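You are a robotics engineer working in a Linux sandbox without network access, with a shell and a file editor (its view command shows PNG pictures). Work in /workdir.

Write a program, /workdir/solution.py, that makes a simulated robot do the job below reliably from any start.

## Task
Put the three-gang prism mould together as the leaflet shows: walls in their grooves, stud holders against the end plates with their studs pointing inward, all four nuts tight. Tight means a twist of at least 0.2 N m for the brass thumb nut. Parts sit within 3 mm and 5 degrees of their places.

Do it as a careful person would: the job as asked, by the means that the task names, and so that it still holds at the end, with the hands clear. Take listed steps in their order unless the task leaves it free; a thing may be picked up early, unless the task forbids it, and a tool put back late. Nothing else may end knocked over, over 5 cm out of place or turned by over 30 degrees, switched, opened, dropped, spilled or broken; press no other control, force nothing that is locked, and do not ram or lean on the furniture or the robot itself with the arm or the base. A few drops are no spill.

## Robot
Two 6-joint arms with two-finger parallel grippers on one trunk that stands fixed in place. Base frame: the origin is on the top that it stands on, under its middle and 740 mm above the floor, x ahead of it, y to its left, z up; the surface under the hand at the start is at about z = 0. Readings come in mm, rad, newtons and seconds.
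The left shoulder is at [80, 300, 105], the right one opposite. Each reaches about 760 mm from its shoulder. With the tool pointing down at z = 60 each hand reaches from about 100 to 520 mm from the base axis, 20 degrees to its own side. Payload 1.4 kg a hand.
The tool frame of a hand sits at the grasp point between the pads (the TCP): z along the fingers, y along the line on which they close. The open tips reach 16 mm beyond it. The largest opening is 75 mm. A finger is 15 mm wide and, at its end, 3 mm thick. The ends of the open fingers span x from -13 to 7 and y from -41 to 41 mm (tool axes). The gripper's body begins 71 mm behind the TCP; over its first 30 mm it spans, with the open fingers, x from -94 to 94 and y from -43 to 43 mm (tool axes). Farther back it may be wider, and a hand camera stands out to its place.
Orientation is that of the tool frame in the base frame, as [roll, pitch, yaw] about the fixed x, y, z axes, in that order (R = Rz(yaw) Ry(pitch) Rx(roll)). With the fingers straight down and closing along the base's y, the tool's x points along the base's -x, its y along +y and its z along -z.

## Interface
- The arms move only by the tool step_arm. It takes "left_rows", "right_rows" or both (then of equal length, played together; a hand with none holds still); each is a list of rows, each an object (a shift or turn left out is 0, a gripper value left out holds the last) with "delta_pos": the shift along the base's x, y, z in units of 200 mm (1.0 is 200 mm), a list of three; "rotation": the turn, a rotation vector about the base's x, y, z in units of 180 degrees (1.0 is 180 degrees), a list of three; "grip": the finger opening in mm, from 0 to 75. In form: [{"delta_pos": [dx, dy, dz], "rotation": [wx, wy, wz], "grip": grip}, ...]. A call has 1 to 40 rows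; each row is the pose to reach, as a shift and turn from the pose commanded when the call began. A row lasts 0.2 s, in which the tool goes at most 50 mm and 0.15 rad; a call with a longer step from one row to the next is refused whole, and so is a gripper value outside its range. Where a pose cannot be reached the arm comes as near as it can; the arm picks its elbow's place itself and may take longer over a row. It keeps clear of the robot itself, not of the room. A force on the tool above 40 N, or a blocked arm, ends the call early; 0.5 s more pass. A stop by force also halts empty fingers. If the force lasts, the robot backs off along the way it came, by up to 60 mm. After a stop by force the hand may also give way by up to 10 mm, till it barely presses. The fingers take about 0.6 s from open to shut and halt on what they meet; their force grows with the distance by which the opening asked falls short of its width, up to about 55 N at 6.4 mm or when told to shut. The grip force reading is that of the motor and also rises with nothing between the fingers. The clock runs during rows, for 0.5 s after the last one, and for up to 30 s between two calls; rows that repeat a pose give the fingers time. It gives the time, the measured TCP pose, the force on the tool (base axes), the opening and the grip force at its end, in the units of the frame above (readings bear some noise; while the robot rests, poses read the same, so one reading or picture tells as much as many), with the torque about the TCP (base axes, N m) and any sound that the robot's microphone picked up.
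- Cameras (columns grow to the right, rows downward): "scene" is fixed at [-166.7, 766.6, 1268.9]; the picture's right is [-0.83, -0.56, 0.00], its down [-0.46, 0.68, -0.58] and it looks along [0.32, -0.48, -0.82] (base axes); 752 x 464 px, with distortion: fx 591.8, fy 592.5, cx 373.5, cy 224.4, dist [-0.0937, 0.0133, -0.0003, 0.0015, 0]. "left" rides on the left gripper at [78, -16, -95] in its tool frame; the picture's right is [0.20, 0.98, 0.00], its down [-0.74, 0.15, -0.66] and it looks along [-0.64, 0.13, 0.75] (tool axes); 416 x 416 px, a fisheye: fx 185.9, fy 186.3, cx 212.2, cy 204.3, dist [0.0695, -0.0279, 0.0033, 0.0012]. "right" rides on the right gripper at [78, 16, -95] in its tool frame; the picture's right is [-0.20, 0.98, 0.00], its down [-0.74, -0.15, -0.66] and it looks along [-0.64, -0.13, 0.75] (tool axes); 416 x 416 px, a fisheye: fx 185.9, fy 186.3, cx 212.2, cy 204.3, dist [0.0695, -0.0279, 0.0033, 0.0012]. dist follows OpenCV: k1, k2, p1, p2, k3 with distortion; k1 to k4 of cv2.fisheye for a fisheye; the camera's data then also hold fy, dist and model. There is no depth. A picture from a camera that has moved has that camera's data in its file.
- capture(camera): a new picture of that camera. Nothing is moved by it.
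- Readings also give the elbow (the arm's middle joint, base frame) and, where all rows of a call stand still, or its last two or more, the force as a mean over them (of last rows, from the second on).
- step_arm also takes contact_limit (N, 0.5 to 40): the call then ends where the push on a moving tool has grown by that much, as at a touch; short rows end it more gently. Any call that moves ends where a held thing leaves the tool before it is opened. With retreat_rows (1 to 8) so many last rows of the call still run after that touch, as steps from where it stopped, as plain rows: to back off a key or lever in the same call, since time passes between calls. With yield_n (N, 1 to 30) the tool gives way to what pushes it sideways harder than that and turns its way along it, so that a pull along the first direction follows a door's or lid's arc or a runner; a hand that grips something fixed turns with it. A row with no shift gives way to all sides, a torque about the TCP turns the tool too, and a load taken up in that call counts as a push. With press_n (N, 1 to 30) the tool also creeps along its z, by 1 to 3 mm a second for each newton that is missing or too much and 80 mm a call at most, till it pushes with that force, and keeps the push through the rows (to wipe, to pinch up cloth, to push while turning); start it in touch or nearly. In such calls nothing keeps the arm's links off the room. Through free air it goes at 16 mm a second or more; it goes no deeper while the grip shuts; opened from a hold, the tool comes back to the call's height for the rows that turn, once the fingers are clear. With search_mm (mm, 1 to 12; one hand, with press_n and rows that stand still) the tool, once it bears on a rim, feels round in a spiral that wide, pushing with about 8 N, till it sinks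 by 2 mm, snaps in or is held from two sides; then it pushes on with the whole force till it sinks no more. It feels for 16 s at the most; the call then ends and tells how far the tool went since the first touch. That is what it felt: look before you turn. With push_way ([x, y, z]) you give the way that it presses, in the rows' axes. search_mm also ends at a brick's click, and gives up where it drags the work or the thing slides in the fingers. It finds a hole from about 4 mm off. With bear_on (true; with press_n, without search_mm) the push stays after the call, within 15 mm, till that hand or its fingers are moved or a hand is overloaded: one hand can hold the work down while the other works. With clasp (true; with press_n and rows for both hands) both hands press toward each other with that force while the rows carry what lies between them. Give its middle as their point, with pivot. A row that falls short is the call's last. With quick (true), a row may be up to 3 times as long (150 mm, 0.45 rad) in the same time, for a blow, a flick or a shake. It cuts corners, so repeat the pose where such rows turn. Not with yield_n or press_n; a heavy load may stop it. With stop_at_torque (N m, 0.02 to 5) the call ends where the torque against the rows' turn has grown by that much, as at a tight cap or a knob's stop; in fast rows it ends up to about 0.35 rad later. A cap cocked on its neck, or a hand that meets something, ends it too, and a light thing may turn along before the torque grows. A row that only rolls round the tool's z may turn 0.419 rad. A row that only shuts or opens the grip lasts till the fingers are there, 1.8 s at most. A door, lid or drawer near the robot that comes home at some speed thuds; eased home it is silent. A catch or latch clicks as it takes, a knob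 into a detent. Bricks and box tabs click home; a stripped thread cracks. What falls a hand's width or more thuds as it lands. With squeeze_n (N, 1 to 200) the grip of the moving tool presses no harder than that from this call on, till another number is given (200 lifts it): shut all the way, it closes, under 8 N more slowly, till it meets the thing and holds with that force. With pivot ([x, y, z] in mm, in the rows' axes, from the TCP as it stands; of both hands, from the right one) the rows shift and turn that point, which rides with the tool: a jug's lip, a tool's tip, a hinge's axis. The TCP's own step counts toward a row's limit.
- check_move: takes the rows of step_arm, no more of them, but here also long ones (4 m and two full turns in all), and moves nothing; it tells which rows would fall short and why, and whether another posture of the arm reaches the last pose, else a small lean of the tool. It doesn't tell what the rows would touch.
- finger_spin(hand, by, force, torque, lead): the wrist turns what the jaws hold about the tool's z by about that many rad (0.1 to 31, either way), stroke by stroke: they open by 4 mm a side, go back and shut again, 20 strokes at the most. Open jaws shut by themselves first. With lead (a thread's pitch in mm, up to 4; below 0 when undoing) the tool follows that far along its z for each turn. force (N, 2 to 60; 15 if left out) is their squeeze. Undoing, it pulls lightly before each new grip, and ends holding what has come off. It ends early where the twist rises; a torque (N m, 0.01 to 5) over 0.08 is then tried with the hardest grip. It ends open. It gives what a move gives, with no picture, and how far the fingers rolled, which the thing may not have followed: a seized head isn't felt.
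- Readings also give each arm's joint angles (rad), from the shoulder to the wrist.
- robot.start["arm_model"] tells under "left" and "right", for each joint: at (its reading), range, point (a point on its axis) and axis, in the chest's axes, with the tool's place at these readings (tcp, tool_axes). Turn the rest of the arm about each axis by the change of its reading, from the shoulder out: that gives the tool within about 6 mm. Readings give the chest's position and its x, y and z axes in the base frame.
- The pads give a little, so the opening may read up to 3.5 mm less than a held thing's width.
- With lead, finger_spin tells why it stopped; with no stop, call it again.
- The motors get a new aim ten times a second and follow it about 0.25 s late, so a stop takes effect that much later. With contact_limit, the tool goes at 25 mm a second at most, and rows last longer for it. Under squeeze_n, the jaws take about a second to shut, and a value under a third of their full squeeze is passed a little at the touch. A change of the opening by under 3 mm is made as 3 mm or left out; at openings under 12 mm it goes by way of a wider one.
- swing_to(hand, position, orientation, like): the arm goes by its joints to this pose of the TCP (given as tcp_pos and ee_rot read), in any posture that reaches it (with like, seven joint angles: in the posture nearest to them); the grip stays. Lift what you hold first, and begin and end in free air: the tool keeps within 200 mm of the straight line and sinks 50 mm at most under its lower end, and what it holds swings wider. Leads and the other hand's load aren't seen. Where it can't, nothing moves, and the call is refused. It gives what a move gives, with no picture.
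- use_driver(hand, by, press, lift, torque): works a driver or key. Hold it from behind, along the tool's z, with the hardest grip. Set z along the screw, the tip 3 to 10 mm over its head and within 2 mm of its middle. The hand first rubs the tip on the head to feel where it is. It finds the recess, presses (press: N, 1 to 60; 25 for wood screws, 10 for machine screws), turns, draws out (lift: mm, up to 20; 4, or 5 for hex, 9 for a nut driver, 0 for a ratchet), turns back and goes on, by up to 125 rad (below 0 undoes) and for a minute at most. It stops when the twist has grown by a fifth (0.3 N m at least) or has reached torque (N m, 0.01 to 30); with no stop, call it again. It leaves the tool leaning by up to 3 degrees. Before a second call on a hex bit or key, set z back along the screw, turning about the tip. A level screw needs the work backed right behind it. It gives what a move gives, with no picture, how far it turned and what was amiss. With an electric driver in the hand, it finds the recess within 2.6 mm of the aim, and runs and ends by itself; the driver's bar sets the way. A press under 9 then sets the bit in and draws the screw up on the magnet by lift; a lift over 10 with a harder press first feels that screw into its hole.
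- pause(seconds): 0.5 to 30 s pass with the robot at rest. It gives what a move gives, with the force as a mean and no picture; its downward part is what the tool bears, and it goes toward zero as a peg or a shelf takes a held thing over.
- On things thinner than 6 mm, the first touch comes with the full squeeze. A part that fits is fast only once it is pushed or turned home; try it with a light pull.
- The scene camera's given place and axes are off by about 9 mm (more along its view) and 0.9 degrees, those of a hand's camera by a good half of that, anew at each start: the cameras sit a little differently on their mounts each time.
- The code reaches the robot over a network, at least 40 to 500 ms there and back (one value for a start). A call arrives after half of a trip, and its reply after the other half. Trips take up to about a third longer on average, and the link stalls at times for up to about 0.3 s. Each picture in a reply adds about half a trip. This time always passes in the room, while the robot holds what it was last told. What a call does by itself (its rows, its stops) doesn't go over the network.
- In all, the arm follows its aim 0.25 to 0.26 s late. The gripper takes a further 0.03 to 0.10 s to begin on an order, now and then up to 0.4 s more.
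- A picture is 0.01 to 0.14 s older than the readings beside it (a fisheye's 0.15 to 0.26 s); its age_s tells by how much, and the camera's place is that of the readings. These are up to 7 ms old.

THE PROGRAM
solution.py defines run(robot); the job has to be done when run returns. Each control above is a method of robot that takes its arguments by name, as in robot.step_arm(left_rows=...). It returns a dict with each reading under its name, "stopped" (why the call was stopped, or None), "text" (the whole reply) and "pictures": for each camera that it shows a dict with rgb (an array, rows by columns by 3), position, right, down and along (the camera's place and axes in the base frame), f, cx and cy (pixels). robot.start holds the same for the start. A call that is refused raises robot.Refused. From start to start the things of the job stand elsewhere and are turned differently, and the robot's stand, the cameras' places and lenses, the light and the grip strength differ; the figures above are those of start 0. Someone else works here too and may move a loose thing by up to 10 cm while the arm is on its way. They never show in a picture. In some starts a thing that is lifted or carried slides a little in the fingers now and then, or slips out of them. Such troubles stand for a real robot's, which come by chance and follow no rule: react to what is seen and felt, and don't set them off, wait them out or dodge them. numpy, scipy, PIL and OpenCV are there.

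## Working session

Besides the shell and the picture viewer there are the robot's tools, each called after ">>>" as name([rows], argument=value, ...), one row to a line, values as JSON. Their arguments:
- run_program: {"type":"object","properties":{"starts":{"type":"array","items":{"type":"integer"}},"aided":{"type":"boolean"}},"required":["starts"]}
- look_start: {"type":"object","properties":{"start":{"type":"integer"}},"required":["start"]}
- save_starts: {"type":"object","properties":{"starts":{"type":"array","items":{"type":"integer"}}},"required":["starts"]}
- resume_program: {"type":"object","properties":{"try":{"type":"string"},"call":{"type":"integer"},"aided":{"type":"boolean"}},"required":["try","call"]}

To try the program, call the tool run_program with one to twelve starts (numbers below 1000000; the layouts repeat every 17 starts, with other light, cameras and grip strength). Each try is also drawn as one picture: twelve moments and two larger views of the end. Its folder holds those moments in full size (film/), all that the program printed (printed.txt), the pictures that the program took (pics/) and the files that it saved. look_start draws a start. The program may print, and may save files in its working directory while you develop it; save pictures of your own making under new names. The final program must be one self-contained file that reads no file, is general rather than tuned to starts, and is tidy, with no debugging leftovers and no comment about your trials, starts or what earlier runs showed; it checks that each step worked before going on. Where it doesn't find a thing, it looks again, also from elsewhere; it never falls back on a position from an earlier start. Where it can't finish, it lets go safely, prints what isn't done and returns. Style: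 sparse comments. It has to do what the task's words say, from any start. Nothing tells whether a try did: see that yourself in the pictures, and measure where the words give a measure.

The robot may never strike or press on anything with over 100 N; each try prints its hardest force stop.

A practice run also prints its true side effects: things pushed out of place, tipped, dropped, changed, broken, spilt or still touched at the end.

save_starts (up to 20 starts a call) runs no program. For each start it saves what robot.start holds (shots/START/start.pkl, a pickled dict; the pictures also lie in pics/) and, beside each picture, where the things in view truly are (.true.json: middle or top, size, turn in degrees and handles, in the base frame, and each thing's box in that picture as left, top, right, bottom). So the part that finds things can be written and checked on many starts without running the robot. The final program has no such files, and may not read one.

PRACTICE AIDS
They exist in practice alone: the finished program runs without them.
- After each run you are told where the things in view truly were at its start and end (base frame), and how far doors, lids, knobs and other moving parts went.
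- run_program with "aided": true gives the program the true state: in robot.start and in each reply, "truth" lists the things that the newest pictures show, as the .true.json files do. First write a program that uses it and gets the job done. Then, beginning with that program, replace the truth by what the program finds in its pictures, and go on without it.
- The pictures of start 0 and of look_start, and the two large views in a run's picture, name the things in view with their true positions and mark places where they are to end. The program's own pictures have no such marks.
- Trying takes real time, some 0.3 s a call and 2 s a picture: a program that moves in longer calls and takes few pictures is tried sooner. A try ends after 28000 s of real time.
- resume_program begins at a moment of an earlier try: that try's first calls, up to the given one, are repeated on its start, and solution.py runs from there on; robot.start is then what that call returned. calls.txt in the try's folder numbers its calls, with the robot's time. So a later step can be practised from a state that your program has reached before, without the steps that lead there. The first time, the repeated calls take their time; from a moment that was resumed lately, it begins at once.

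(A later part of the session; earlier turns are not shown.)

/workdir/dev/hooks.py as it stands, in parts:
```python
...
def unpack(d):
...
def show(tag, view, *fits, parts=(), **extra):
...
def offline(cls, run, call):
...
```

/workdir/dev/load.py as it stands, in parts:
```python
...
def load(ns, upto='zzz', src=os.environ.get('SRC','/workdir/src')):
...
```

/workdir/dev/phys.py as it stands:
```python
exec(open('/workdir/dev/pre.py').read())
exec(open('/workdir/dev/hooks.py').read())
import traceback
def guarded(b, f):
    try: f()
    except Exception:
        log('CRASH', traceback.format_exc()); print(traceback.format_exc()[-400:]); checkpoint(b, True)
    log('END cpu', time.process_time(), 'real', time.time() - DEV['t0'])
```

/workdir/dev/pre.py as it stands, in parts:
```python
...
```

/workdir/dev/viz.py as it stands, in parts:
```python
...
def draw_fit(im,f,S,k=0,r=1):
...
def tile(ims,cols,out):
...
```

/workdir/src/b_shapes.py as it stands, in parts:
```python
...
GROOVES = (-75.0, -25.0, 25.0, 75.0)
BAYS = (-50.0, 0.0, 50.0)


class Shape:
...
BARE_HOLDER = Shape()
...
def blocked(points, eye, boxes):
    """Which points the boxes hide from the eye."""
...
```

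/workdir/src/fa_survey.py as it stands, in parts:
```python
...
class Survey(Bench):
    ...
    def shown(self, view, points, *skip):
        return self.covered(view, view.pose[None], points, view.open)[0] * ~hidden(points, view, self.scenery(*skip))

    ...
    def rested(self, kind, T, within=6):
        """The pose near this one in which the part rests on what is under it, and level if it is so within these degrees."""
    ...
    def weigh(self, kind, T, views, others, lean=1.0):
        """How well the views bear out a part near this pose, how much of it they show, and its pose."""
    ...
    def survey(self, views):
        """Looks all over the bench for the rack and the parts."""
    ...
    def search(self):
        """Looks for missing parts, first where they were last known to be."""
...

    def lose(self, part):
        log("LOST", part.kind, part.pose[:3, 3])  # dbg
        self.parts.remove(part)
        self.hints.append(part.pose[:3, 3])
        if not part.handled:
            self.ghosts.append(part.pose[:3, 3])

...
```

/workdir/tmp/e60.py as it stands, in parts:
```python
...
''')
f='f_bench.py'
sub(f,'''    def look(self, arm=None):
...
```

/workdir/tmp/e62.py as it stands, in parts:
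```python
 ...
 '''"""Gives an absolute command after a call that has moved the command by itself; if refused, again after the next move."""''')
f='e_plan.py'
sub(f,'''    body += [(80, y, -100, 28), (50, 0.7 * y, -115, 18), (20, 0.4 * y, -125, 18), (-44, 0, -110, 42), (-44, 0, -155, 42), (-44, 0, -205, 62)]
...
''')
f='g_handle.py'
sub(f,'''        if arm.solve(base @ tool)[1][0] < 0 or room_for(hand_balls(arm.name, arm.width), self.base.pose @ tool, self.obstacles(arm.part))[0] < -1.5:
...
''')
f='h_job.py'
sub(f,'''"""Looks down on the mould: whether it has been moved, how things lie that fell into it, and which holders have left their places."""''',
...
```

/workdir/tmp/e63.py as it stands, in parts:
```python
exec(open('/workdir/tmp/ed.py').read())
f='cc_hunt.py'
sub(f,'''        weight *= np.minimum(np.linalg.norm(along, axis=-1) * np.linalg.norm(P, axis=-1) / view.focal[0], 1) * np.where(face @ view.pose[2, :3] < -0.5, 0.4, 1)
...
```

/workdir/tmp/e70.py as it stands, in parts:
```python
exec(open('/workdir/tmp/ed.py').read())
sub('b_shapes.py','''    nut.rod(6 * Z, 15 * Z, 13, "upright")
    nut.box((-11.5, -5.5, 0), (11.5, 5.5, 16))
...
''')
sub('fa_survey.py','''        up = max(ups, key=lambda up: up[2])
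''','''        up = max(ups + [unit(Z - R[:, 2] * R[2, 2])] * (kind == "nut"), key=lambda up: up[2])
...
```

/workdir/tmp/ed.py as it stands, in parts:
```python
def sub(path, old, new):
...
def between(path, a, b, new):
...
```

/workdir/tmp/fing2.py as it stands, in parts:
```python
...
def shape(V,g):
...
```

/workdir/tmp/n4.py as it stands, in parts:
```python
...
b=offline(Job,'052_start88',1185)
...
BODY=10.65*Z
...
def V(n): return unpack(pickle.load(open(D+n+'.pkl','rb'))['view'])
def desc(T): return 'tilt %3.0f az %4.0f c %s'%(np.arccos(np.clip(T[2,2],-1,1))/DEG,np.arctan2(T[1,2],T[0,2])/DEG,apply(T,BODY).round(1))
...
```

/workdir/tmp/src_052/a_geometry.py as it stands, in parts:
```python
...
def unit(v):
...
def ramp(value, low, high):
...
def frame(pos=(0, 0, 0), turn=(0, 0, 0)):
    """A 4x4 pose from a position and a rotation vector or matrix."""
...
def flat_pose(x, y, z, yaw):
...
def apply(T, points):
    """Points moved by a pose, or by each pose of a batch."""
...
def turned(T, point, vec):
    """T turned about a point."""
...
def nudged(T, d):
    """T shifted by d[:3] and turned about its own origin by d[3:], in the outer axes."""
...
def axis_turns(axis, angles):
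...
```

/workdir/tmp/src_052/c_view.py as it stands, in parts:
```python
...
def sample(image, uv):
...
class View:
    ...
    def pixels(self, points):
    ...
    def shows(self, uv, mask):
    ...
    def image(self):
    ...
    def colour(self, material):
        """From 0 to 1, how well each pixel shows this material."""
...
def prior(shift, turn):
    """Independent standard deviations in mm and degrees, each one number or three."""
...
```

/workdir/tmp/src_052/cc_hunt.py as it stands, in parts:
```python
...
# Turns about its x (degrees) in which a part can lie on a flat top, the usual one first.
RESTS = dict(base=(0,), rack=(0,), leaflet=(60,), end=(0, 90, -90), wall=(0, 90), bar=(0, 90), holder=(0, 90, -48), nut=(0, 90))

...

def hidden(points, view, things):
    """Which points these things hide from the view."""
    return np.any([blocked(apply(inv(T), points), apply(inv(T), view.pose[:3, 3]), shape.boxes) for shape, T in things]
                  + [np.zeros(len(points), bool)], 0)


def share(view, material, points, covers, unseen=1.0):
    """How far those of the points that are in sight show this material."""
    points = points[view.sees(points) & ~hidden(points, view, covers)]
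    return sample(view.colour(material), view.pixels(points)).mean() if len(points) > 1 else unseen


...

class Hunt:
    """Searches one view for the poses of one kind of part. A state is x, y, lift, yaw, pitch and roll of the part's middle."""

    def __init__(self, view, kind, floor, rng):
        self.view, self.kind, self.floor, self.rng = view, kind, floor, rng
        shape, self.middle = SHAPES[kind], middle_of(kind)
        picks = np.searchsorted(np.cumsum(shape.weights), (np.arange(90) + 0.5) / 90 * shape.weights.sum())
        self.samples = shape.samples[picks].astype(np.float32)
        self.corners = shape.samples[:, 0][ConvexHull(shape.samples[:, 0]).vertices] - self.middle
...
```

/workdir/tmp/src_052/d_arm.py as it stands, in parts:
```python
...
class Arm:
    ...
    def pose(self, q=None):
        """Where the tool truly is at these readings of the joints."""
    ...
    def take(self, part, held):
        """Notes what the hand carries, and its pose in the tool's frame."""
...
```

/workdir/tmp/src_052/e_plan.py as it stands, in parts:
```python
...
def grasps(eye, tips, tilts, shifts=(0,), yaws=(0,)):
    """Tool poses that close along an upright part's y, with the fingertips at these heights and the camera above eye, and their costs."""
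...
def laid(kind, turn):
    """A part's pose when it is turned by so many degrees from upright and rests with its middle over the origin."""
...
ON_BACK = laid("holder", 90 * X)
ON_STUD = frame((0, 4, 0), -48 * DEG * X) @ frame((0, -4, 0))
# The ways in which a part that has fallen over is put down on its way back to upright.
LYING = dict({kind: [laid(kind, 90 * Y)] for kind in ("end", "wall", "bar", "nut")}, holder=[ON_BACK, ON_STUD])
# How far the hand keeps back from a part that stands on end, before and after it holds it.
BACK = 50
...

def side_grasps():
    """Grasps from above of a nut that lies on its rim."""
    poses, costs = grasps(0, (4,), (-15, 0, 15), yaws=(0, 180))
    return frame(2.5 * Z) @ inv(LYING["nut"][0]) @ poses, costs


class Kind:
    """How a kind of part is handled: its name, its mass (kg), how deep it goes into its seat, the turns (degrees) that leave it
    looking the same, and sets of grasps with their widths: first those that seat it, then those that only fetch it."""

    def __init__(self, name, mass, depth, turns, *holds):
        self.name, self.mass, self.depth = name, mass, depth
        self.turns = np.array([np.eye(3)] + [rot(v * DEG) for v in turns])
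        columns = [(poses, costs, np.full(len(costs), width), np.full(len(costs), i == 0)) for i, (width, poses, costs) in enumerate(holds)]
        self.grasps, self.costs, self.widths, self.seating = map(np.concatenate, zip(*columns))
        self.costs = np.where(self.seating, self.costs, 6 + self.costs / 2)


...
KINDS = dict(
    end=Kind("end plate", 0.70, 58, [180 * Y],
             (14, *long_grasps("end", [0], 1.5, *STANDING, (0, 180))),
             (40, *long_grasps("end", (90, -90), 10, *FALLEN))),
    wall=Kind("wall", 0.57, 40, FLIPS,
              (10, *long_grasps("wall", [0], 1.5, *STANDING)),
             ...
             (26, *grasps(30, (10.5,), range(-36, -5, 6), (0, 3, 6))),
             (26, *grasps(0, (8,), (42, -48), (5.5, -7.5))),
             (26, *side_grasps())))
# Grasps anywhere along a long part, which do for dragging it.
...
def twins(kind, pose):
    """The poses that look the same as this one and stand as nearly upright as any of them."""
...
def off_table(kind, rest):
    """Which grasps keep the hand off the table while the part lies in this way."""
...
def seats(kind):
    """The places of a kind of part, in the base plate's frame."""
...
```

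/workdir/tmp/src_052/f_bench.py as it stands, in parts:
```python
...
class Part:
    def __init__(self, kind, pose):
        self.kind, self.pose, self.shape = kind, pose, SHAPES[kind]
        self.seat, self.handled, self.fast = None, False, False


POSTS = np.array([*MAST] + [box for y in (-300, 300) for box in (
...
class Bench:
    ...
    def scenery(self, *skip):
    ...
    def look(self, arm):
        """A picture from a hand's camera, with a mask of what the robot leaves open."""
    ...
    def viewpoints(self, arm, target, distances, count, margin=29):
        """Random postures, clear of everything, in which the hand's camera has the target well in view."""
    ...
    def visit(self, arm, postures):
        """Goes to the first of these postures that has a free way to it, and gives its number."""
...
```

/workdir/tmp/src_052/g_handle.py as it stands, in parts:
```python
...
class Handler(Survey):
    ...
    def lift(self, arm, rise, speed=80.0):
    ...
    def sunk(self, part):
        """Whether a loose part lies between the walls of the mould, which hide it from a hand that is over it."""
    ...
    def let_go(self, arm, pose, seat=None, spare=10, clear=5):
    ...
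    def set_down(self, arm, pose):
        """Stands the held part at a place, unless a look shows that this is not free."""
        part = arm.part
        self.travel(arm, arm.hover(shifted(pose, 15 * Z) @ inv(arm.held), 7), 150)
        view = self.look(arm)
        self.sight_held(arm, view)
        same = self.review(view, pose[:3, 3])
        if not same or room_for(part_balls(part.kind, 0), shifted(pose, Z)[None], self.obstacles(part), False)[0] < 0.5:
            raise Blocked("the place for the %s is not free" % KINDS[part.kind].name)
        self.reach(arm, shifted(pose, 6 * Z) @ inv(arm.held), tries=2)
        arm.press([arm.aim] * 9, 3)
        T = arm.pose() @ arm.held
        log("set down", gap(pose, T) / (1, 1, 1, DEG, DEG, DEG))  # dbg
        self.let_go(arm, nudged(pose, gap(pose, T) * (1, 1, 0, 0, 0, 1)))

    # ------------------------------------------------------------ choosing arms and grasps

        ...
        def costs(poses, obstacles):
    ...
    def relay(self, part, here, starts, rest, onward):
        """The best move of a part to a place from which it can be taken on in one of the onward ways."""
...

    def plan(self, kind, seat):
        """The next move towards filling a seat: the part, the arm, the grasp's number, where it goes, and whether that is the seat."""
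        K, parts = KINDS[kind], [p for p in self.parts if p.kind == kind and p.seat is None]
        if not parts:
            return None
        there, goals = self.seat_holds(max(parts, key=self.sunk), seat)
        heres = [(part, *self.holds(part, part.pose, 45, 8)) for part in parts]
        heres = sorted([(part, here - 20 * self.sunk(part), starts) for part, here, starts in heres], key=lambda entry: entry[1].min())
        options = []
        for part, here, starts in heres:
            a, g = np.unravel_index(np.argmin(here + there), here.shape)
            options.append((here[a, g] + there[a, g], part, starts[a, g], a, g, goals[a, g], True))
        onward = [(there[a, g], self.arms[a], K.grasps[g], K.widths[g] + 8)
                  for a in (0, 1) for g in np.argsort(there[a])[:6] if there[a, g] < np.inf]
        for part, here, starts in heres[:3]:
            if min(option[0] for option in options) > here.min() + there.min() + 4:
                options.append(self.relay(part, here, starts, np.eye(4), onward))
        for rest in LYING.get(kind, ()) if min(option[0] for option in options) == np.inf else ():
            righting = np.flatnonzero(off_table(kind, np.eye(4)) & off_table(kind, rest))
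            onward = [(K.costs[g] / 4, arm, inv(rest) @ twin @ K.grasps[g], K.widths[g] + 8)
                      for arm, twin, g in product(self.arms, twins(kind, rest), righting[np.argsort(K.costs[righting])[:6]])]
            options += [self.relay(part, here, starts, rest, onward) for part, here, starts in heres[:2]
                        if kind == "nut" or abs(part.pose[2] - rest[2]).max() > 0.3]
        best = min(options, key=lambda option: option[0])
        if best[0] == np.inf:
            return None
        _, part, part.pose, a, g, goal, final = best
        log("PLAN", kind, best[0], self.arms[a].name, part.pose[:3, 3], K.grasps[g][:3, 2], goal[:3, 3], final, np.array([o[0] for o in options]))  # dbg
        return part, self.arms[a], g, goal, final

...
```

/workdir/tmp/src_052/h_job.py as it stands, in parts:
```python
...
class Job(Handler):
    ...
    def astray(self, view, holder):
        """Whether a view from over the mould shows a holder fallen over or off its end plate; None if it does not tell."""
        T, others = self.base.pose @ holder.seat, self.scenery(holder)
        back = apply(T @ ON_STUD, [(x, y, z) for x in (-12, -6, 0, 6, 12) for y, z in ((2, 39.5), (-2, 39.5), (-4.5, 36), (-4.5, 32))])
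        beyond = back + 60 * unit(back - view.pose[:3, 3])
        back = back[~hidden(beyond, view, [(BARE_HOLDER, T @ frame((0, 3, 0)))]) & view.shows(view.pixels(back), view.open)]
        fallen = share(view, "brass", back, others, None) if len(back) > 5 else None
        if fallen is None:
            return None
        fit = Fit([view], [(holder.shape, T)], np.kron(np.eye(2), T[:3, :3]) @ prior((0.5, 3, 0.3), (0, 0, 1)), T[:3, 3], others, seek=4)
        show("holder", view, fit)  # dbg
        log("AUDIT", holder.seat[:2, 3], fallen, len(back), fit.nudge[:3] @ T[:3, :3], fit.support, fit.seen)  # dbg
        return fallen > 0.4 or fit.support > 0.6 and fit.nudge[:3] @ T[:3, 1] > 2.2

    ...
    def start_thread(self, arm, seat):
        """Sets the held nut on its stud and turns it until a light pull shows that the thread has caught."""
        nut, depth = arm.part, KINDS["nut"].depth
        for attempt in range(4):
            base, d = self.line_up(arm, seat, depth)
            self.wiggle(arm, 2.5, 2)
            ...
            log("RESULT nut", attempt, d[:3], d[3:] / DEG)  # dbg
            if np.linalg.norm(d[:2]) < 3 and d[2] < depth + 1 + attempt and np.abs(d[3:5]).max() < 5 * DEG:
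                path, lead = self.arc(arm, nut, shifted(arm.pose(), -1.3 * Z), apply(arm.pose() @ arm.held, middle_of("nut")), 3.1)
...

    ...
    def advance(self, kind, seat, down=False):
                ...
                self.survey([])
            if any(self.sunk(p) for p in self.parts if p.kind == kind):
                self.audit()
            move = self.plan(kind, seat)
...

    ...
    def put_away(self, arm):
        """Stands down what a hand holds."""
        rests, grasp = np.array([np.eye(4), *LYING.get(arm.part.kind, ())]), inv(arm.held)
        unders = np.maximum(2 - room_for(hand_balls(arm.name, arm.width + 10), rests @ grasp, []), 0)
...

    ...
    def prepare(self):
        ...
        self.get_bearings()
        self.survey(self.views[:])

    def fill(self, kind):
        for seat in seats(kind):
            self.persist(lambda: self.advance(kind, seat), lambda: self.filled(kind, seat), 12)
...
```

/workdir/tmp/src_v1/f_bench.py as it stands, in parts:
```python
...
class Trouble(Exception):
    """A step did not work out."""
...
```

```bash
cd /workdir; cat tmp/w4.py; cat > tmp/e71.py <<'EOF'
exec(open('/workdir/tmp/ed.py').read())
sub('b_shapes.py','''BAYS = (-50.0, 0.0, 50.0)
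''','''BAYS = (-50.0, 0.0, 50.0)
NUT_BODY = 10.65 * Z
''')
sub('cc_hunt.py','''def hidden(points, view, things):
    """Which points these things hide from the view."""
    return np.any([blocked(apply(inv(T), points), apply(inv(T), view.pose[:3, 3]), shape.boxes) for shape, T in things]
                  + [np.zeros(len(points), bool)], 0)
''','''def hidden(points, eye, things):
    """Which points these things hide from the eye."""
    return np.any([blocked(apply(inv(T), points), apply(inv(T), eye), shape.boxes) for shape, T in things]
                  + [np.zeros(len(points), bool)], 0)
''')
sub('cc_hunt.py','~hidden(points, view, covers)','~hidden(points, view.pose[:3, 3], covers)')
sub('fa_survey.py','~hidden(points, view, self.scenery(*skip))','~hidden(points, view.pose[:3, 3], self.scenery(*skip))')
sub('h_job.py','''        back = back[~hidden(beyond, view, [(BARE_HOLDER, T @ frame((0, 3, 0)))]) & view.shows(view.pixels(back), view.open)]
''','''        back = back[~hidden(beyond, view.pose[:3, 3], [(BARE_HOLDER, T @ frame((0, 3, 0)))]) & view.shows(view.pixels(back), view.open)]
''')
sub('cc_hunt.py','nut=(0, 90))','nut=(0, 90, 135))')
sub('cc_hunt.py','''class Hunt:''','''def nut_likeness(view, centre, turns):
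    """How well a view shows the outline and the dark bore of a nut near the centre, for each of these ways in which it may be turned."""
    eye = view.pose[:3, 3]
    sight = unit(centre - eye)
    plane = np.linalg.svd(sight[None])[2][1:]
    uv = view.pixels(centre + np.stack(np.meshgrid(*[np.arange(-50, 51) / 2] * 2), -1) @ plane)
    disc = lambda size: cv2.getStructuringElement(cv2.MORPH_ELLIPSE, (size, size))
    brass = cv2.morphologyEx(sample(view.colour("brass"), uv), cv2.MORPH_CLOSE, disc(9))
    dark = cv2.morphologyEx(np.log(sample(view.image(), uv).mean(-1) + 6), cv2.MORPH_BLACKHAT, disc(19))
    dark = ramp(dark, 0.1, 0.7) * cv2.erode(brass, disc(5))
    circle = axis_turns(Z, np.arange(16) * np.pi / 8) @ X
    rings = np.array([r * circle + z * Z - NUT_BODY for r, z in ((13, 5.3), (13, 16), (7.8, 0), (7.8, 6), (2.9, 0), (2.9, 16))])
    scores = []
    for R in turns:
        P = rings @ R.T
        corners = np.rint(16 * (2 * P @ plane.T / (1 + P @ sight / np.linalg.norm(centre - eye))[..., None] + 36)).astype(np.int32)
        body, bore = np.zeros((2, 73, 73), np.float32)
        for pair in corners[:2], corners[2:4]:
            cv2.fillConvexPoly(body, cv2.convexHull(pair.reshape(-1, 2)), 1, shift=4)
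        facing = -sight @ R[:, 2]
        cv2.fillConvexPoly(bore, corners[4 + int(facing > 0)], float(ramp(abs(facing), 0.1, 0.4)), shift=4)
        _, outline, _, (u, v) = cv2.minMaxLoc(cv2.matchTemplate(brass, cv2.GaussianBlur(body, (0, 0), 1.5), cv2.TM_CCOEFF_NORMED))
        scores.append(outline + 0.25 * np.sum(bore * (dark[v:v + 73, u:u + 73] - 0.15)) / (np.count_nonzero(bore) + 20))
    return np.array(scores)


class Hunt:''')
sub('f_bench.py','''        self.seat, self.handled, self.fast = None, False, False
''','''        self.seat, self.handled, self.fast = None, False, False
        self.doubtful = kind == "nut"
''')
sub('fa_survey.py','''    def lose(self, part):''','''    def examine(self, nut):
        """Finds by close looks from three sides which way up a nut lies."""
        centre, views, sights = apply(nut.pose, NUT_BODY), [], [Z]
        for arm in sorted(self.arms, key=lambda arm: np.linalg.norm(centre - arm.chain.point[0])):
            while len(views) < 3:
                postures, tools = self.viewpoints(arm, centre, (145, 195), 4000)
                eyes = (tools @ arm.mount)[:, :3, 3]
                cover = np.mean([hidden(eyes, point, self.scenery(nut)) for point in centre + 9 * np.vstack([X, Y, -X, -Y])], 0)
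                rays = unit(eyes - centre)
                order = np.argsort((rays @ np.array(sights).T).max(1) + cover + 2 * np.maximum(0.7 - rays[:, 2], 0))
                taken = self.visit(arm, postures[order])
                if taken is None:
                    break
                views.append(self.look(arm))
                sights.append(rays[order[taken]])
                show("examine", views[-1], centre=centre)  # dbg
        turns = np.array([rot(Z * yaw) @ rot(X * tilt) for tilt in np.linspace(0, np.pi, 21)
                          for yaw in np.linspace(0, 2 * np.pi, 1 + int(40 * np.sin(tilt)), endpoint=False)])
        scores = sum((nut_likeness(view, centre, turns) for view in views), np.zeros(len(turns)))
        T = frame(centre, turns[scores.argmax()]) @ frame(-NUT_BODY)
        merit, _, T = self.weigh("nut", self.rested("nut", T, 14), views, self.scenery(nut))
        log("EXAMINED", scores.max() / 3, [round(scores[k].max() / 3, 3) for k in (turns[:, 2, 2] > 0.7, abs(turns[:, 2, 2]) < 0.2, turns[:, 2, 2] < -0.7)], turns[scores.argmax()][:, 2], merit, apply(T, NUT_BODY), T[:3, 2], np.array(sights)[1:, 2])  # dbg
        nut.pose, nut.doubtful = self.rested("nut", T), False
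        if merit < 0.35:
            self.lose(nut)

    def lose(self, part):''')
sub('e_plan.py','''# The ways in which a part that has fallen over is put down on its way back to upright.
LYING = dict({kind: [laid(kind, 90 * Y)] for kind in ("end", "wall", "bar", "nut")}, holder=[ON_BACK, ON_STUD])
''','''# The ways in which a part that has fallen over is put down on its way back to upright, stage by stage, the last stage first.
# A nut may be let go 12 degrees short of upright or of its rim, and then tips the rest of the way.
STAGES = dict({kind: [[laid(kind, 90 * Y)]] for kind in ("end", "wall", "bar")}, holder=[[ON_BACK, ON_STUD]],
              nut=[[laid("nut", turn * Y) for turn in turns] for turns in ((12, -12), (90, -90, 102, -102), (180,))])
''')
between('e_plan.py','def side_grasps():','class Kind:','''def nut_grasps():
    """Grasps across a nut's body from all round, and shallow ones for when it lies upside down."""
    poses = [frame(NUT_BODY, rot(Y * pitch * DEG) @ DOWN) @ frame(-depth * Z) for depth in (10, 14) for pitch in range(0, 360, 6)]
    shallow, _ = grasps(0, (2.3,), range(-42, 37, 6))
    return np.concatenate([poses, inv(laid("nut", 180 * Y)) @ shallow]), np.repeat((0, 3, 2), (60, 60, len(shallow)))


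''')
sub('e_plan.py','''             (26, *grasps(0, (8,), (42, -48), (5.5, -7.5))),
             (26, *side_grasps())))''','''             (26, *nut_grasps())))''')
between('g_handle.py','        for rest in LYING.get(kind, ())','        best = min(options, key','''        for stage, rests in zip([[np.eye(4)]] + STAGES[kind], STAGES[kind]):
            for rest in rests if min(option[0] for option in options) == np.inf else ():
                righting = np.flatnonzero(off_table(kind, rest) & np.any([off_table(kind, goal) for goal in stage], 0))
                onward = [(K.costs[g] / 4, arm, inv(rest) @ twin @ K.grasps[g], K.widths[g] + 8) for arm, twin, g in
                          product(self.arms, twins(kind, rest)[::18 if kind == "nut" else 1], righting[np.argsort(K.costs[righting])[:6]])]
                options += [self.relay(part, here, starts, rest, onward) for part, here, starts in heres[:2]
                            if kind == "nut" or abs(part.pose[2] - rest[2]).max() > 0.3]
''')
sub('h_job.py','''np.array([np.eye(4), *LYING.get(arm.part.kind, ())]), inv(arm.held)''','''np.concatenate([[np.eye(4)], *STAGES[arm.part.kind]]), inv(arm.held)''')
sub('g_handle.py','''        self.let_go(arm, nudged(pose, gap(pose, T) * (1, 1, 0, 0, 0, 1)))
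''','''        self.let_go(arm, nudged(pose, gap(pose, T) * (1, 1, 0, 0, 0, 1)))
        part.doubtful = part.kind == "nut" and (pose[2, 2] < 0.99 or self.setbacks > 0)
''')
sub('h_job.py','''            if any(self.sunk(p) for p in self.parts if p.kind == kind):
''','''            for nut in [p for p in self.parts if p.kind == kind and p.doubtful]:
                self.examine(nut)
            if self.hints:
                return self.search()
            if any(self.sunk(p) for p in self.parts if p.kind == kind):
''')
sub('h_job.py','''        self.survey(self.views[:])
''','''        self.survey(self.views[:])
        for part in self.parts:
            part.doubtful &= part.pose[2, 2] < 0.99
''')
sub('h_job.py','''            if np.linalg.norm(d[:2]) < 3 and d[2] < depth + 1 + attempt''','''            if d[2] < 1.5:
                self.lift(arm, 26 - d[2], 50)
                raise Trouble("a thumb nut is upside down")
            if np.linalg.norm(d[:2]) < 3 and d[2] < depth + 1 + attempt''')
EOF
python3 tmp/e71.py; grep -n LYING src/*.py
cat > tmp/n7.py <<'EOF'
exec(open('/workdir/tmp/n4.py').read().split("if __name__")[0])
turns = np.array([rot(Z * yaw) @ rot(X * tilt) for tilt in np.linspace(0, np.pi, 21) for yaw in np.linspace(0, 2 * np.pi, 1 + int(40 * np.sin(tilt)), endpoint=False)])
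def test(names,c):
    c=np.array(c,float); views=[V(n) if isinstance(n,str) else n for n in names]; t0=time.time()
    s=np.mean([nut_likeness(v,c,turns) for v in views],0)
    print(names,'%.1fs'%(time.time()-t0),[int(np.linalg.norm(v.pose[:3,3]-c)) for v in views])
    kept=[]
    for i in np.argsort(-s):
        T=frame(c,turns[i])@frame(-BODY)
        if all(T[:3,2]@K[:3,2]<0.8 for K in kept):
            kept.append(T); print('   %.3f %s'%(s[i],desc(T)), '%.2f'%b.weigh('nut',b.rested('nut',T,14),views,b.scenery())[0])
            if len(kept)>2: break
if __name__=='__main__':
    for n in ('1192_survey','1195_sight_nut','1197_sight_nut'): test([n],(154,-121,5.4))
    test(['1192_survey','1195_sight_nut'],(154,-121,5.4))
    test(['1173_sight_nut'],(257,-208,10.6))
    for n in (['1017_mould'],['1020_mould'],['1022_survey'],['1190_survey'],['1017_mould','1020_mould','1022_survey'],['1188_mould','1190_survey']): test(n,(305,-111,10))
EOF
python3 tmp/n7.py
```

```text
exec(open('/workdir/dev/phys.py').read())
b = offline(Job, '036_start54', 689)
B=b.base.pose
h=[p for p in b.parts if p.kind=='holder' and p.seat is None][0]
s=[s for s in seats('holder') if not b.filled('holder',s)][0]
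g=KINDS['nut'].grasps[-1]; print(apply(g,finger_points(FINGER_OUTLINE,1,0)).round(1))
log0=log
def test(p,seat,name,poses):
    globals()['log']=lambda *a:0
    t=time.process_time(); out=[]
    for T in poses:
        p.pose=b.rested(p.kind,T); m=b.plan(p.kind,seat); out.append('-' if not m else 'D' if m[-1] else 'r')
    print(name,''.join(out),'%.1f'%((time.process_time()-t)/len(poses)))
mid=lambda kind,x,y,z,yaw,R: flat_pose(x,y,z,yaw*DEG)@frame(turn=R)@frame(-middle_of(kind))
b.plan('holder',s@LOOSE_HOLDER)
test(h,s@LOOSE_HOLDER,'stud side bay',[B@mid('holder',x,y+dy*np.cos(yaw*DEG),26,yaw,-48*DEG*X) for x in (-40,30) for y in (0,50) for yaw in (0,180) for dy in (-2,3)])
test(h,s@LOOSE_HOLDER,'back bay',[B@mid('holder',x,y,14,0,90*DEG*X) for x in (-40,30) for y in (-50,0,50)])
test(h,s@LOOSE_HOLDER,'upright bay',[B@mid('holder',x,50+dy,29.5,yaw,0*X) for x in (-40,30) for dy,yaw in ((-15,0),(-8,0),(0,0),(0,30),(0,60),(5,200))])
test(h,s@LOOSE_HOLDER,'lean bay',[B@mid('holder',x,50+dy,29,0,a*DEG*X) for x in (-40,30) for dy,a in ((-8,25),(-5,40),(-2,60),(3,-25))])
b.parts.remove(h)
for i,st in enumerate(seats('bar')):
    p=[p for p in b.parts if p.kind=='bar' and p.seat is None][0]; p.seat=st; p.pose=B@st
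ns=[p for p in b.parts if p.kind=='nut']
for p in ns[1:]: b.parts.remove(p)
n=ns[0]
test(n,seats('nut')[0],'nut bay',[B@mid('nut',x,y+dy,18,0,0*X) for x in (-40,30) for y in (0,50) for dy in (-6,-3,0,3,6)])
test(n,seats('nut')[0],'nut side',[mid('nut',300,y,13,yaw,90*DEG*X) for y in (250,-500) for yaw in (0,45,90,135,180,270)])
test(n,seats('nut')[0],'nut over',[mid('nut',300,y,8,0,180*DEG*X) for y in (250,-500)])
['1192_survey'] 0.3s [279]
   1.160 tilt   9 az  116 c [ 154.  -121.     5.4] 0.90
   1.153 tilt 180 az  -90 c [ 154.  -121.     5.4] 0.68
   1.045 tilt  36 az -150 c [ 154.  -121.     5.4] 0.57
['1195_sight_nut'] 0.3s [147]
   1.134 tilt  18 az   21 c [ 154.  -121.     5.4] 0.40
   1.120 tilt 171 az   64 c [ 154.  -121.     5.4] 0.59
   1.022 tilt  36 az  105 c [ 154.  -121.     5.4] 0.37
['1197_sight_nut'] 0.4s [132]
   1.130 tilt  18 az   48 c [ 154.  -121.     5.4] 0.50
   1.113 tilt 171 az   13 c [ 154.  -121.     5.4] 0.64
   0.994 tilt  27 az  -71 c [ 154.  -121.     5.4] 0.44
['1192_survey', '1195_sight_nut'] 0.7s [279, 147]
   1.131 tilt   9 az   64 c [ 154.  -121.     5.4] 0.78
   1.119 tilt 171 az   64 c [ 154.  -121.     5.4] 0.64
   1.019 tilt  36 az  165 c [ 154.  -121.     5.4] 0.60
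['1173_sight_nut'] 0.3s [140]
   1.120 tilt   9 az  167 c [ 257.  -208.    10.6] 0.73
   1.120 tilt 162 az   21 c [ 257.  -208.    10.6] 0.31
   1.018 tilt  45 az -152 c [ 257.  -208.    10.6] 0.58
['1017_mould'] 0.3s [238]
   1.017 tilt 135 az   -3 c [ 305. -111.   10.] 0.88
   0.992 tilt 108 az  141 c [ 305. -111.   10.] 0.52
   0.972 tilt  54 az -112 c [ 305. -111.   10.] 0.48
['1020_mould'] 0.3s [284]
   0.964 tilt 108 az  141 c [ 305. -111.   10.] 0.55
   0.958 tilt 108 az -127 c [ 305. -111.   10.] 0.52
   0.938 tilt  63 az -170 c [ 305. -111.   10.] 0.59
['1022_survey'] 0.4s [327]
   1.073 tilt  63 az -160 c [ 305. -111.   10.] 0.62
   1.019 tilt 144 az   -0 c [ 305. -111.   10.] 0.69
   0.971 tilt  72 az  159 c [ 305. -111.   10.] 0.55
['1190_survey'] 0.3s [302]
   1.148 tilt  45 az  171 c [ 305. -111.   10.] 0.80
   1.122 tilt 144 az   15 c [ 305. -111.   10.] 0.73
   1.019 tilt  18 az  104 c [ 305. -111.   10.] 0.58
['1017_mould', '1020_mould', '1022_survey'] 1.0s [238, 284, 327]
   0.974 tilt  63 az -160 c [ 305. -111.   10.] 0.62
   0.962 tilt 135 az   -3 c [ 305. -111.   10.] 0.79
   0.943 tilt  54 az -112 c [ 305. -111.   10.] 0.49
['1188_mould', '1190_survey'] 0.7s [258, 302]
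   1.021 tilt  54 az  172 c [ 305. -111.   10.] 0.66
   0.979 tilt 135 az    9 c [ 305. -111.   10.] 0.65
   0.956 tilt  45 az -127 c [ 305. -111.   10.] 0.57
```

```bash
cd /workdir; sed -i 's/(7.8, 6), (2.9, 0), (2.9, 16))/(7.8, 6), (2.6, 1.5), (2.6, 14.5))/' src/cc_hunt.py; python3 tmp/n7.py
```

```text
['1192_survey'] 0.4s [279]
   1.164 tilt 180 az  -90 c [ 154.  -121.     5.4] 0.68
   1.158 tilt  18 az  132 c [ 154.  -121.     5.4] 0.79
   1.091 tilt  36 az   45 c [ 154.  -121.     5.4] 0.58
['1195_sight_nut'] 0.4s [147]
   1.124 tilt 180 az  -90 c [ 154.  -121.     5.4] 0.59
   1.106 tilt  27 az   43 c [ 154.  -121.     5.4] 0.41
   1.022 tilt  27 az  -52 c [ 154.  -121.     5.4] 0.46
['1197_sight_nut'] 0.4s [132]
   1.134 tilt 180 az  -90 c [ 154.  -121.     5.4] 0.62
   1.089 tilt  18 az   48 c [ 154.  -121.     5.4] 0.50
   0.994 tilt  36 az  -45 c [ 154.  -121.     5.4] 0.30
['1192_survey', '1195_sight_nut'] 0.7s [279, 147]
   1.144 tilt 180 az  -90 c [ 154.  -121.     5.4] 0.63
   1.114 tilt  18 az   76 c [ 154.  -121.     5.4] 0.60
   1.044 tilt  27 az  -52 c [ 154.  -121.     5.4] 0.65
['1173_sight_nut'] 0.4s [140]
   1.142 tilt   0 az    0 c [ 257.  -208.    10.6] 0.74
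   1.132 tilt 162 az   -7 c [ 257.  -208.    10.6] 0.25
   1.044 tilt  45 az  121 c [ 257.  -208.    10.6] 0.45
['1017_mould'] 0.4s [238]
   1.002 tilt 126 az    8 c [ 305. -111.   10.] 0.88
   0.967 tilt 108 az  141 c [ 305. -111.   10.] 0.52
   0.967 tilt 126 az   63 c [ 305. -111.   10.] 0.53
['1020_mould'] 0.4s [284]
   0.943 tilt  99 az -126 c [ 305. -111.   10.] 0.57
   0.938 tilt  99 az  153 c [ 305. -111.   10.] 0.45
   0.935 tilt 117 az   10 c [ 305. -111.   10.] 0.61
['1022_survey'] 0.4s [327]
   1.067 tilt  72 az -155 c [ 305. -111.   10.] 0.58
   1.026 tilt 135 az    9 c [ 305. -111.   10.] 0.68
   0.972 tilt  72 az  159 c [ 305. -111.   10.] 0.55
['1190_survey'] 0.4s [302]
   1.144 tilt 144 az   -0 c [ 305. -111.   10.] 0.73
   1.144 tilt  54 az  161 c [ 305. -111.   10.] 0.79
   1.052 tilt  18 az  132 c [ 305. -111.   10.] 0.61
['1017_mould', '1020_mould', '1022_survey'] 1.1s [238, 284, 327]
   0.978 tilt 126 az    8 c [ 305. -111.   10.] 0.79
   0.957 tilt  63 az -150 c [ 305. -111.   10.] 0.57
   0.936 tilt  63 az  160 c [ 305. -111.   10.] 0.59
['1188_mould', '1190_survey'] 0.8s [258, 302]
   1.017 tilt  63 az  170 c [ 305. -111.   10.] 0.66
   0.990 tilt 135 az   -3 c [ 305. -111.   10.] 0.61
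   0.965 tilt  54 az -145 c [ 305. -111.   10.] 0.58
```

```bash
cd /workdir; cat > tmp/w15.py <<'EOF'
exec(open('/workdir/dev/phys.py').read())
b = offline(Job, '052_start88', 1185)
B=b.base.pose
for a in b.arms: a.take(None,None)
ns=[p for p in b.parts if p.kind=='nut' and p.seat is None]
for p in ns[1:]: b.parts.remove(p)
n=ns[0]; b.setbacks=0
globals()['log']=lambda *a:0
tilt=lambda T: np.arccos(np.clip(T[2,2],-1,1))/DEG
def chain(T,seat):
    n.pose=b.rested('nut',T); out=[]
    for _ in range(5):
        m=b.plan('nut',seat)
        if not m: out.append('-'); break
        _,arm,g,goal,final=m; G=KINDS['nut'].grasps[g]
        tt=lambda P: np.arccos(-(P@G)[2,2])/DEG
        if final: out.append('D'); break
        out.append('%s%.0f(%.0f>%.0f)'%(arm.name[0],tilt(goal),tt(n.pose),tt(goal)))
        n.pose=b.rested('nut',goal,14)
    return ' '.join(out)
def test(name,poses,seat=seats('nut')[2]):
    for T in poses:
        t=time.process_time(); r=chain(T,seat); print(name,T[:2,3].round(),r,'%.1f'%(time.process_time()-t),flush=True)
mid=lambda x,y,z,yaw,t: flat_pose(x,y,z,yaw*DEG)@frame(turn=X*t*DEG)@frame(-10.65*Z)
which=sys.argv[1]
if 'o' in which: test('over',[mid(x,y,5,0,180) for x,y in ((153,-123),(300,250),(300,-560),(500,200),(150,0))])
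if 'r' in which: test('rim',[mid(300,y,13,yaw,90) for y in (250,-560) for yaw in (0,45,90,180,270)])
if 'l' in which: test('lean',[mid(305,-111,10,96,139),mid(305,-111,10,-84,41),mid(250,-111,12,0,45)])
if 'b' in which: test('bay',[B@mid(x,y+dy,20,0,t) for t in (0,180) for x,y in ((-40,0),(30,50)) for dy in (-6,-3,0,3,6)])
if 'c' in which: test('bay rim',[B@mid(x,y+dy,23,yaw,90) for x,y in ((-40,0),(30,50)) for yaw,dy in ((0,0),(0,-8),(0,8),(180,0),(90,0),(45,0))])
if 'm' in which: test('margin',[B@mid(x,y,20,0,t) for t in (0,180) for x,y in ((0,94),(0,-94),(116,0),(-116,20),(0,114),(140,0))])
EOF
(python3 tmp/w15.py orl > tmp/w15a.txt 2>&1 &) ; python3 tmp/w15.py bm > tmp/w15b.txt 2>&1; sleep 5; cat tmp/w15a.txt tmp/w15b.txt
```

```text
over [ 153. -123.] r180(0>0) l180(42>42) l180(42>42) l180(42>42) l180(42>42) 38.4
over [300. 250.] l180(36>36) l180(42>42) l180(42>42) l180(42>42) l180(42>42) 35.4
over [ 300. -560.] r180(42>42) r180(42>42) r180(42>42) r180(42>42) r180(42>42) 31.1
over [500. 200.] l180(42>42) l180(42>42) l180(42>42) l180(42>42) l180(42>42) 30.6
over [150.   0.] l180(42>42) l180(42>42) l180(42>42) l180(42>42) l180(42>42) 32.5
rim [300. 261.] l12(36>42) D 14.3
rim [292. 258.] l90(0>0) l12(36>42) D 19.9
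rim [289. 250.] l90(0>0) l12(36>42) D 23.1
rim [300. 239.] l12(36>42) D 14.6
rim [311. 250.] l12(42>36) l0(6>6) D 16.4
rim [ 300. -549.] r90(0>0) r12(36>42) D 21.3
rim [ 292. -552.] r90(0>0) r12(36>42) D 20.1
rim [ 289. -560.] r90(0>0) r12(36>42) D 22.6
rim [ 300. -571.] r12(42>36) D 11.6
rim [ 311. -560.] r12(42>36) D 15.3
lean [ 298. -112.] l90(18>36) r12(42>36) D 18.6
lean [ 312. -110.] r0(23>18) D 11.1
lean [ 250. -103.] D 3.8
bay [ 418. -116.] r0(30>30) D 9.7
bay [ 415. -116.] D 4.5
bay [ 413. -117.] D 4.6
bay [ 410. -117.] D 4.5
bay [ 407. -117.] r0(12>12) D 12.5
bay [360. -52.] r0(30>30) D 10.4
bay [357. -53.] D 5.3
bay [354. -53.] D 5.2
bay [351. -54.] D 5.0
bay [348. -54.] r0(12>12) D 13.1
bay [ 418. -116.] - 3.9
bay [ 415. -116.] r180(30>30) r180(42>42) r180(42>42) r180(42>42) r180(42>42) 30.1
bay [ 413. -117.] r180(24>24) l180(42>42) l180(42>42) l180(42>42) l180(42>42) 30.8
bay [ 410. -117.] - 3.4
bay [ 407. -117.] - 3.6
bay [360. -52.] - 3.9
bay [357. -53.] r180(30>30) r180(42>42) r180(42>42) r180(42>42) r180(42>42) 29.5
bay [354. -53.] r180(24>24) l180(42>42) l180(42>42) l180(42>42) l180(42>42) 32.3
bay [351. -54.] - 4.1
bay [348. -54.] - 3.9
margin [314. -88.] l0(6>6) D 11.7
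margin [501. -66.] r0(30>30) D 7.7
margin [394.  38.] l0(36>36) D 10.6
margin [ 402. -194.] r0(18>18) D 9.7
margin [294. -91.] D 5.0
margin [391.  62.] D 4.8
margin [314. -88.] r180(42>42) r180(42>42) r180(42>42) r180(42>42) r180(42>42) 32.0
margin [501. -66.] - 3.1
margin [394.  38.] - 3.9
margin [ 402. -194.] - 3.5
margin [294. -91.] r180(36>36) r180(42>42) r180(42>42) r180(42>42) r180(42>42) 31.6
margin [391.  62.] l180(42>42) l180(42>42) l180(42>42) l180(42>42) l180(42>42) 34.2
```

```bash
cd /workdir; cat > tmp/e72.py <<'EOF'
exec(open('/workdir/tmp/ed.py').read())
between('g_handle.py','        for stage, rests in zip([[np.eye(4)]] + STAGES[kind]','        best = min(options, key','''        for stage, rests in zip([[np.eye(4)]] + STAGES[kind], STAGES[kind]):
            for rest in rests if min(option[0] for option in options) == np.inf else ():
                options += [self.relay(part, here, starts, rest, self.righting(kind, rest, stage)) for part, here, starts in heres[:2]
                            if kind == "nut" or abs(part.pose[2] - rest[2]).max() > 0.3]
''')
sub('g_handle.py','''    def plan(self, kind, seat):''','''    def righting(self, kind, rest, stage):
        """The ways of holding a part that has been put down like this, in which it can be brought to the next stage."""
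        K, lying = KINDS[kind], twins(kind, self.rested(kind, rest, 14))[::18] if kind == "nut" else twins(kind, rest)
        fit = np.flatnonzero(off_table(kind, lying[0]) & np.any([off_table(kind, goal) for goal in stage], 0))
        return [(K.costs[g] / 4, arm, inv(rest) @ twin @ K.grasps[g], K.widths[g] + 8)
                for arm, twin, g in product(self.arms, lying, fit[np.argsort(K.costs[fit])[:6]])]

    def plan(self, kind, seat):''')
between('e_plan.py','def nut_grasps():','class Kind:','''def round_grasps():
    """Grasps across a nut's body from all round."""
    poses = [frame(NUT_BODY, rot(Y * pitch * DEG) @ DOWN) @ frame(-depth * Z) for depth in (10, 14) for pitch in range(0, 360, 6)]
    return np.array(poses), np.repeat((0, 3), 60)


def upturned_grasps(*layout):
    """Grasps of a nut that lies upside down."""
    poses, costs = grasps(*layout)
    return inv(laid("nut", 180 * Y)) @ poses, costs


''')
sub('e_plan.py','''             (26, *nut_grasps())))''','''             (26, *round_grasps()),
             (26, *upturned_grasps(0, (2.3,), range(-42, 37, 6))),
             (16, *upturned_grasps(30, (11.5,), range(-36, -5, 6), (0, 3, 6)))))''')
EOF
python3 tmp/e72.py; (python3 tmp/w15.py olc > tmp/w15a.txt 2>&1 &) ; sed -i 's/for t in (0,180) for x,y in ((-40/for t in (180,) for x,y in ((-40/; s/for t in (0,180) for x,y in ((0,94/for t in (180,) for x,y in ((0,94/' tmp/w15.py; python3 tmp/w15.py bm > tmp/w15b.txt 2>&1; cat tmp/w15a.txt tmp/w15b.txt
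```

```text
over [ 153. -123.] l102(42>36) r12(42>36) D 20.7
over [300. 250.] l102(42>36) r12(42>36) D 18.4
over [ 300. -560.] r102(42>36) l12(42>36) l0(6>6) D 22.8
over [500. 200.] l102(42>36) r12(42>36) D 18.6
over [150.   0.] l102(42>36) r12(42>36) D 20.2
lean [ 298. -112.] l102(14>36) r12(42>36) D 21.0
lean [ 312. -110.] r0(23>18) D 10.8
lean [ 250. -103.] D 3.9
bay rim [ 402. -118.] r90(18>18) l12(36>42) D 22.2
bay rim [ 410. -117.] r102(36>24) l12(36>42) D 23.6
bay rim [ 394. -119.] - 4.5
bay rim [ 423. -115.] r102(18>30) r12(42>36) D 21.1
bay rim [ 414. -127.] - 4.5
bay rim [ 406. -125.] - 3.8
bay rim [344. -54.] r90(18>18) l12(36>42) D 22.0
bay rim [352. -53.] r102(36>24) l12(36>42) D 22.4
bay rim [336. -55.] - 3.8
bay rim [365. -52.] r102(18>30) r12(42>36) D 20.1
bay rim [356. -64.] - 4.3
bay rim [348. -62.] - 3.9
bay [ 418. -116.] r180(36>36) r102(42>36) l12(42>36) l0(6>6) D 30.6
bay [ 415. -116.] r180(30>30) r102(42>36) l12(42>36) l0(6>6) D 31.5
bay [ 413. -117.] r180(24>24) r102(42>36) l12(42>36) l0(6>6) D 32.0
bay [ 410. -117.] r180(18>18) l102(42>36) r12(42>36) D 26.4
bay [ 407. -117.] r180(12>12) r102(42>36) l12(42>36) l0(6>6) D 31.8
bay [360. -52.] r180(36>36) r102(42>36) l12(42>36) l0(6>6) D 32.8
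bay [357. -53.] r180(30>30) r102(42>36) l12(42>36) l0(6>6) D 34.7
bay [354. -53.] r180(24>24) r102(42>36) l12(42>36) l0(6>6) D 31.7
bay [351. -54.] r180(18>18) l102(42>36) r12(42>36) D 27.4
bay [348. -54.] r180(12>12) r102(42>36) l12(42>36) l0(6>6) D 33.4
margin [314. -88.] r102(42>36) l12(42>36) l0(6>6) D 24.5
margin [501. -66.] r180(30>30) r102(42>36) l12(42>36) l0(6>6) D 32.2
margin [394.  38.] - 4.6
margin [ 402. -194.] r180(6>6) r102(36>42) l12(36>42) D 28.7
margin [294. -91.] r102(42>36) l12(42>36) l0(6>6) D 26.1
margin [391.  62.] l102(42>36) r12(42>36) D 20.6
```

```bash
cd /workdir; cat > tmp/n8.py <<'EOF'
exec(open('/workdir/dev/phys.py').read())
ims=[]
FL=frame(NUT_BODY,X*np.pi)@frame(-NUT_BODY)
out=[]
for p in sorted(glob.glob('runs/052_start88/dbg/1[1-9]*_sight_nut.pkl')+glob.glob('runs/052_start88/dbg/1204_held_nut.pkl')):
    n=int(os.path.basename(p)[:4])
    if n<1190: continue
    d=pickle.load(open(p,'rb')); v=unpack(d['view']); f0=d['fits'][0]; T=f0['parts'][0][1]
    T=nudged(frame(f0['pivot']),f0['nudge'])@frame(-np.array(f0['pivot']))@T
    T=T@FL
    f=Fit([v],[(SHAPES['nut'],T)],prior((3,3,3.5),(0.6,0.6,2)),apply(T,NUT_BODY),seek=4)
    print(n,'%.2f %.2f %d'%(f.support,f.merit,f.seen),f.nudge[:3],{t:round(float(f.hit[f.tags==t].mean()),2) for t in set(f.tags)})
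    if len(ims)<8:
        S=7;R=28; im=up(v.rgb,S); draw_fit(im,f,S,0); uv=(v.pixels(apply(T,NUT_BODY))+0.5)*S
        ims.append(cv2.getRectSubPix(im,(2*R*S,2*R*S),tuple(map(float,uv))))
tile(ims,4,'tmp/n4.jpg')
EOF
python3 tmp/n8.py
```

```text
1195 0.87 0.57 70 [ 0.26  0.14 -0.57] {'rod': 0.5, 'hole': 0.3, 'collar': 0.74, 'upright': 1.0, 'top': 1.0, 'foot': 0.86}
1197 0.93 0.69 64 [-0.03 -0.04  0.14] {'rod': 0.69, 'hole': 0.4, 'collar': 0.79, 'upright': 1.0, 'top': 1.0, 'foot': 0.92}
1201 0.92 0.69 57 [ 0.3   0.09 -0.6 ] {'rod': 0.5, 'hole': 0.8, 'collar': 0.92, 'upright': 0.62, 'top': 0.94, 'foot': 0.95}
1204 0.90 0.73 45 [-0.04  0.04 -0.02] {'rod': 0.75, 'hole': 0.4, 'collar': 0.83, 'top': 1.0, 'foot': 1.0}
1278 0.87 0.63 72 [ 0.36  0.24 -0.81] {'rod': 0.0, 'hole': 1.0, 'collar': 0.74, 'upright': 0.88, 'top': 1.0, 'foot': 0.86}
1280 0.94 0.71 64 [ 0.09 -0.   -0.21] {'rod': 1.0, 'hole': 0.6, 'collar': 0.71, 'upright': 0.62, 'top': 1.0, 'foot': 0.95}
1284 0.92 0.67 57 [ 0.22  0.31 -0.79] {'rod': 0.75, 'hole': 0.8, 'collar': 0.92, 'upright': 0.62, 'top': 1.0, 'foot': 0.9}
1367 0.91 0.64 67 [ 0.18 -0.23 -0.31] {'rod': 1.0, 'hole': 0.3, 'collar': 0.82, 'upright': 1.0, 'top': 1.0, 'foot': 0.9}
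1369 0.93 0.68 66 [ 0.26 -0.4  -0.63] {'rod': 0.5, 'hole': 0.7, 'collar': 0.74, 'upright': 1.0, 'top': 1.0, 'foot': 0.88}
1373 0.92 0.67 63 [ 0.35 -0.42 -0.7 ] {'rod': 0.5, 'hole': 0.7, 'collar': 0.88, 'upright': 0.88, 'top': 1.0, 'foot': 0.83}
1449 0.88 0.64 71 [ 0.09 -0.24 -0.23] {'rod': 0.5, 'hole': 0.3, 'collar': 0.73, 'upright': 1.0, 'top': 1.0, 'foot': 0.88}
1451 0.86 0.65 63 [ 0.04 -0.11 -0.15] {'rod': 1.0, 'hole': 0.6, 'collar': 0.75, 'upright': 0.88, 'top': 1.0, 'foot': 0.87}
1455 0.87 0.64 56 [ 0.05 -0.2  -0.28] {'rod': 0.5, 'hole': 0.2, 'collar': 0.88, 'upright': 0.62, 'top': 0.94, 'foot': 0.92}
1534 0.84 0.64 71 [ 0.17 -0.27 -0.42] {'rod': 0.75, 'hole': 0.4, 'collar': 0.58, 'upright': 0.75, 'top': 0.94, 'foot': 0.92}
1536 0.88 0.65 63 [ 0.04 -0.01  0.12] {'rod': 0.25, 'hole': 0.5, 'collar': 0.84, 'upright': 0.75, 'top': 0.94, 'foot': 0.81}
1540 0.86 0.64 56 [ 0.17 -0.24 -0.37] {'rod': 0.5, 'hole': 0.5, 'collar': 0.88, 'upright': 0.5, 'top': 1.0, 'foot': 0.83}
1544 0.88 0.64 56 [ 0.08 -0.04 -0.06] {'rod': 0.5, 'hole': 0.4, 'collar': 0.88, 'upright': 0.62, 'top': 1.0, 'foot': 0.86}
```

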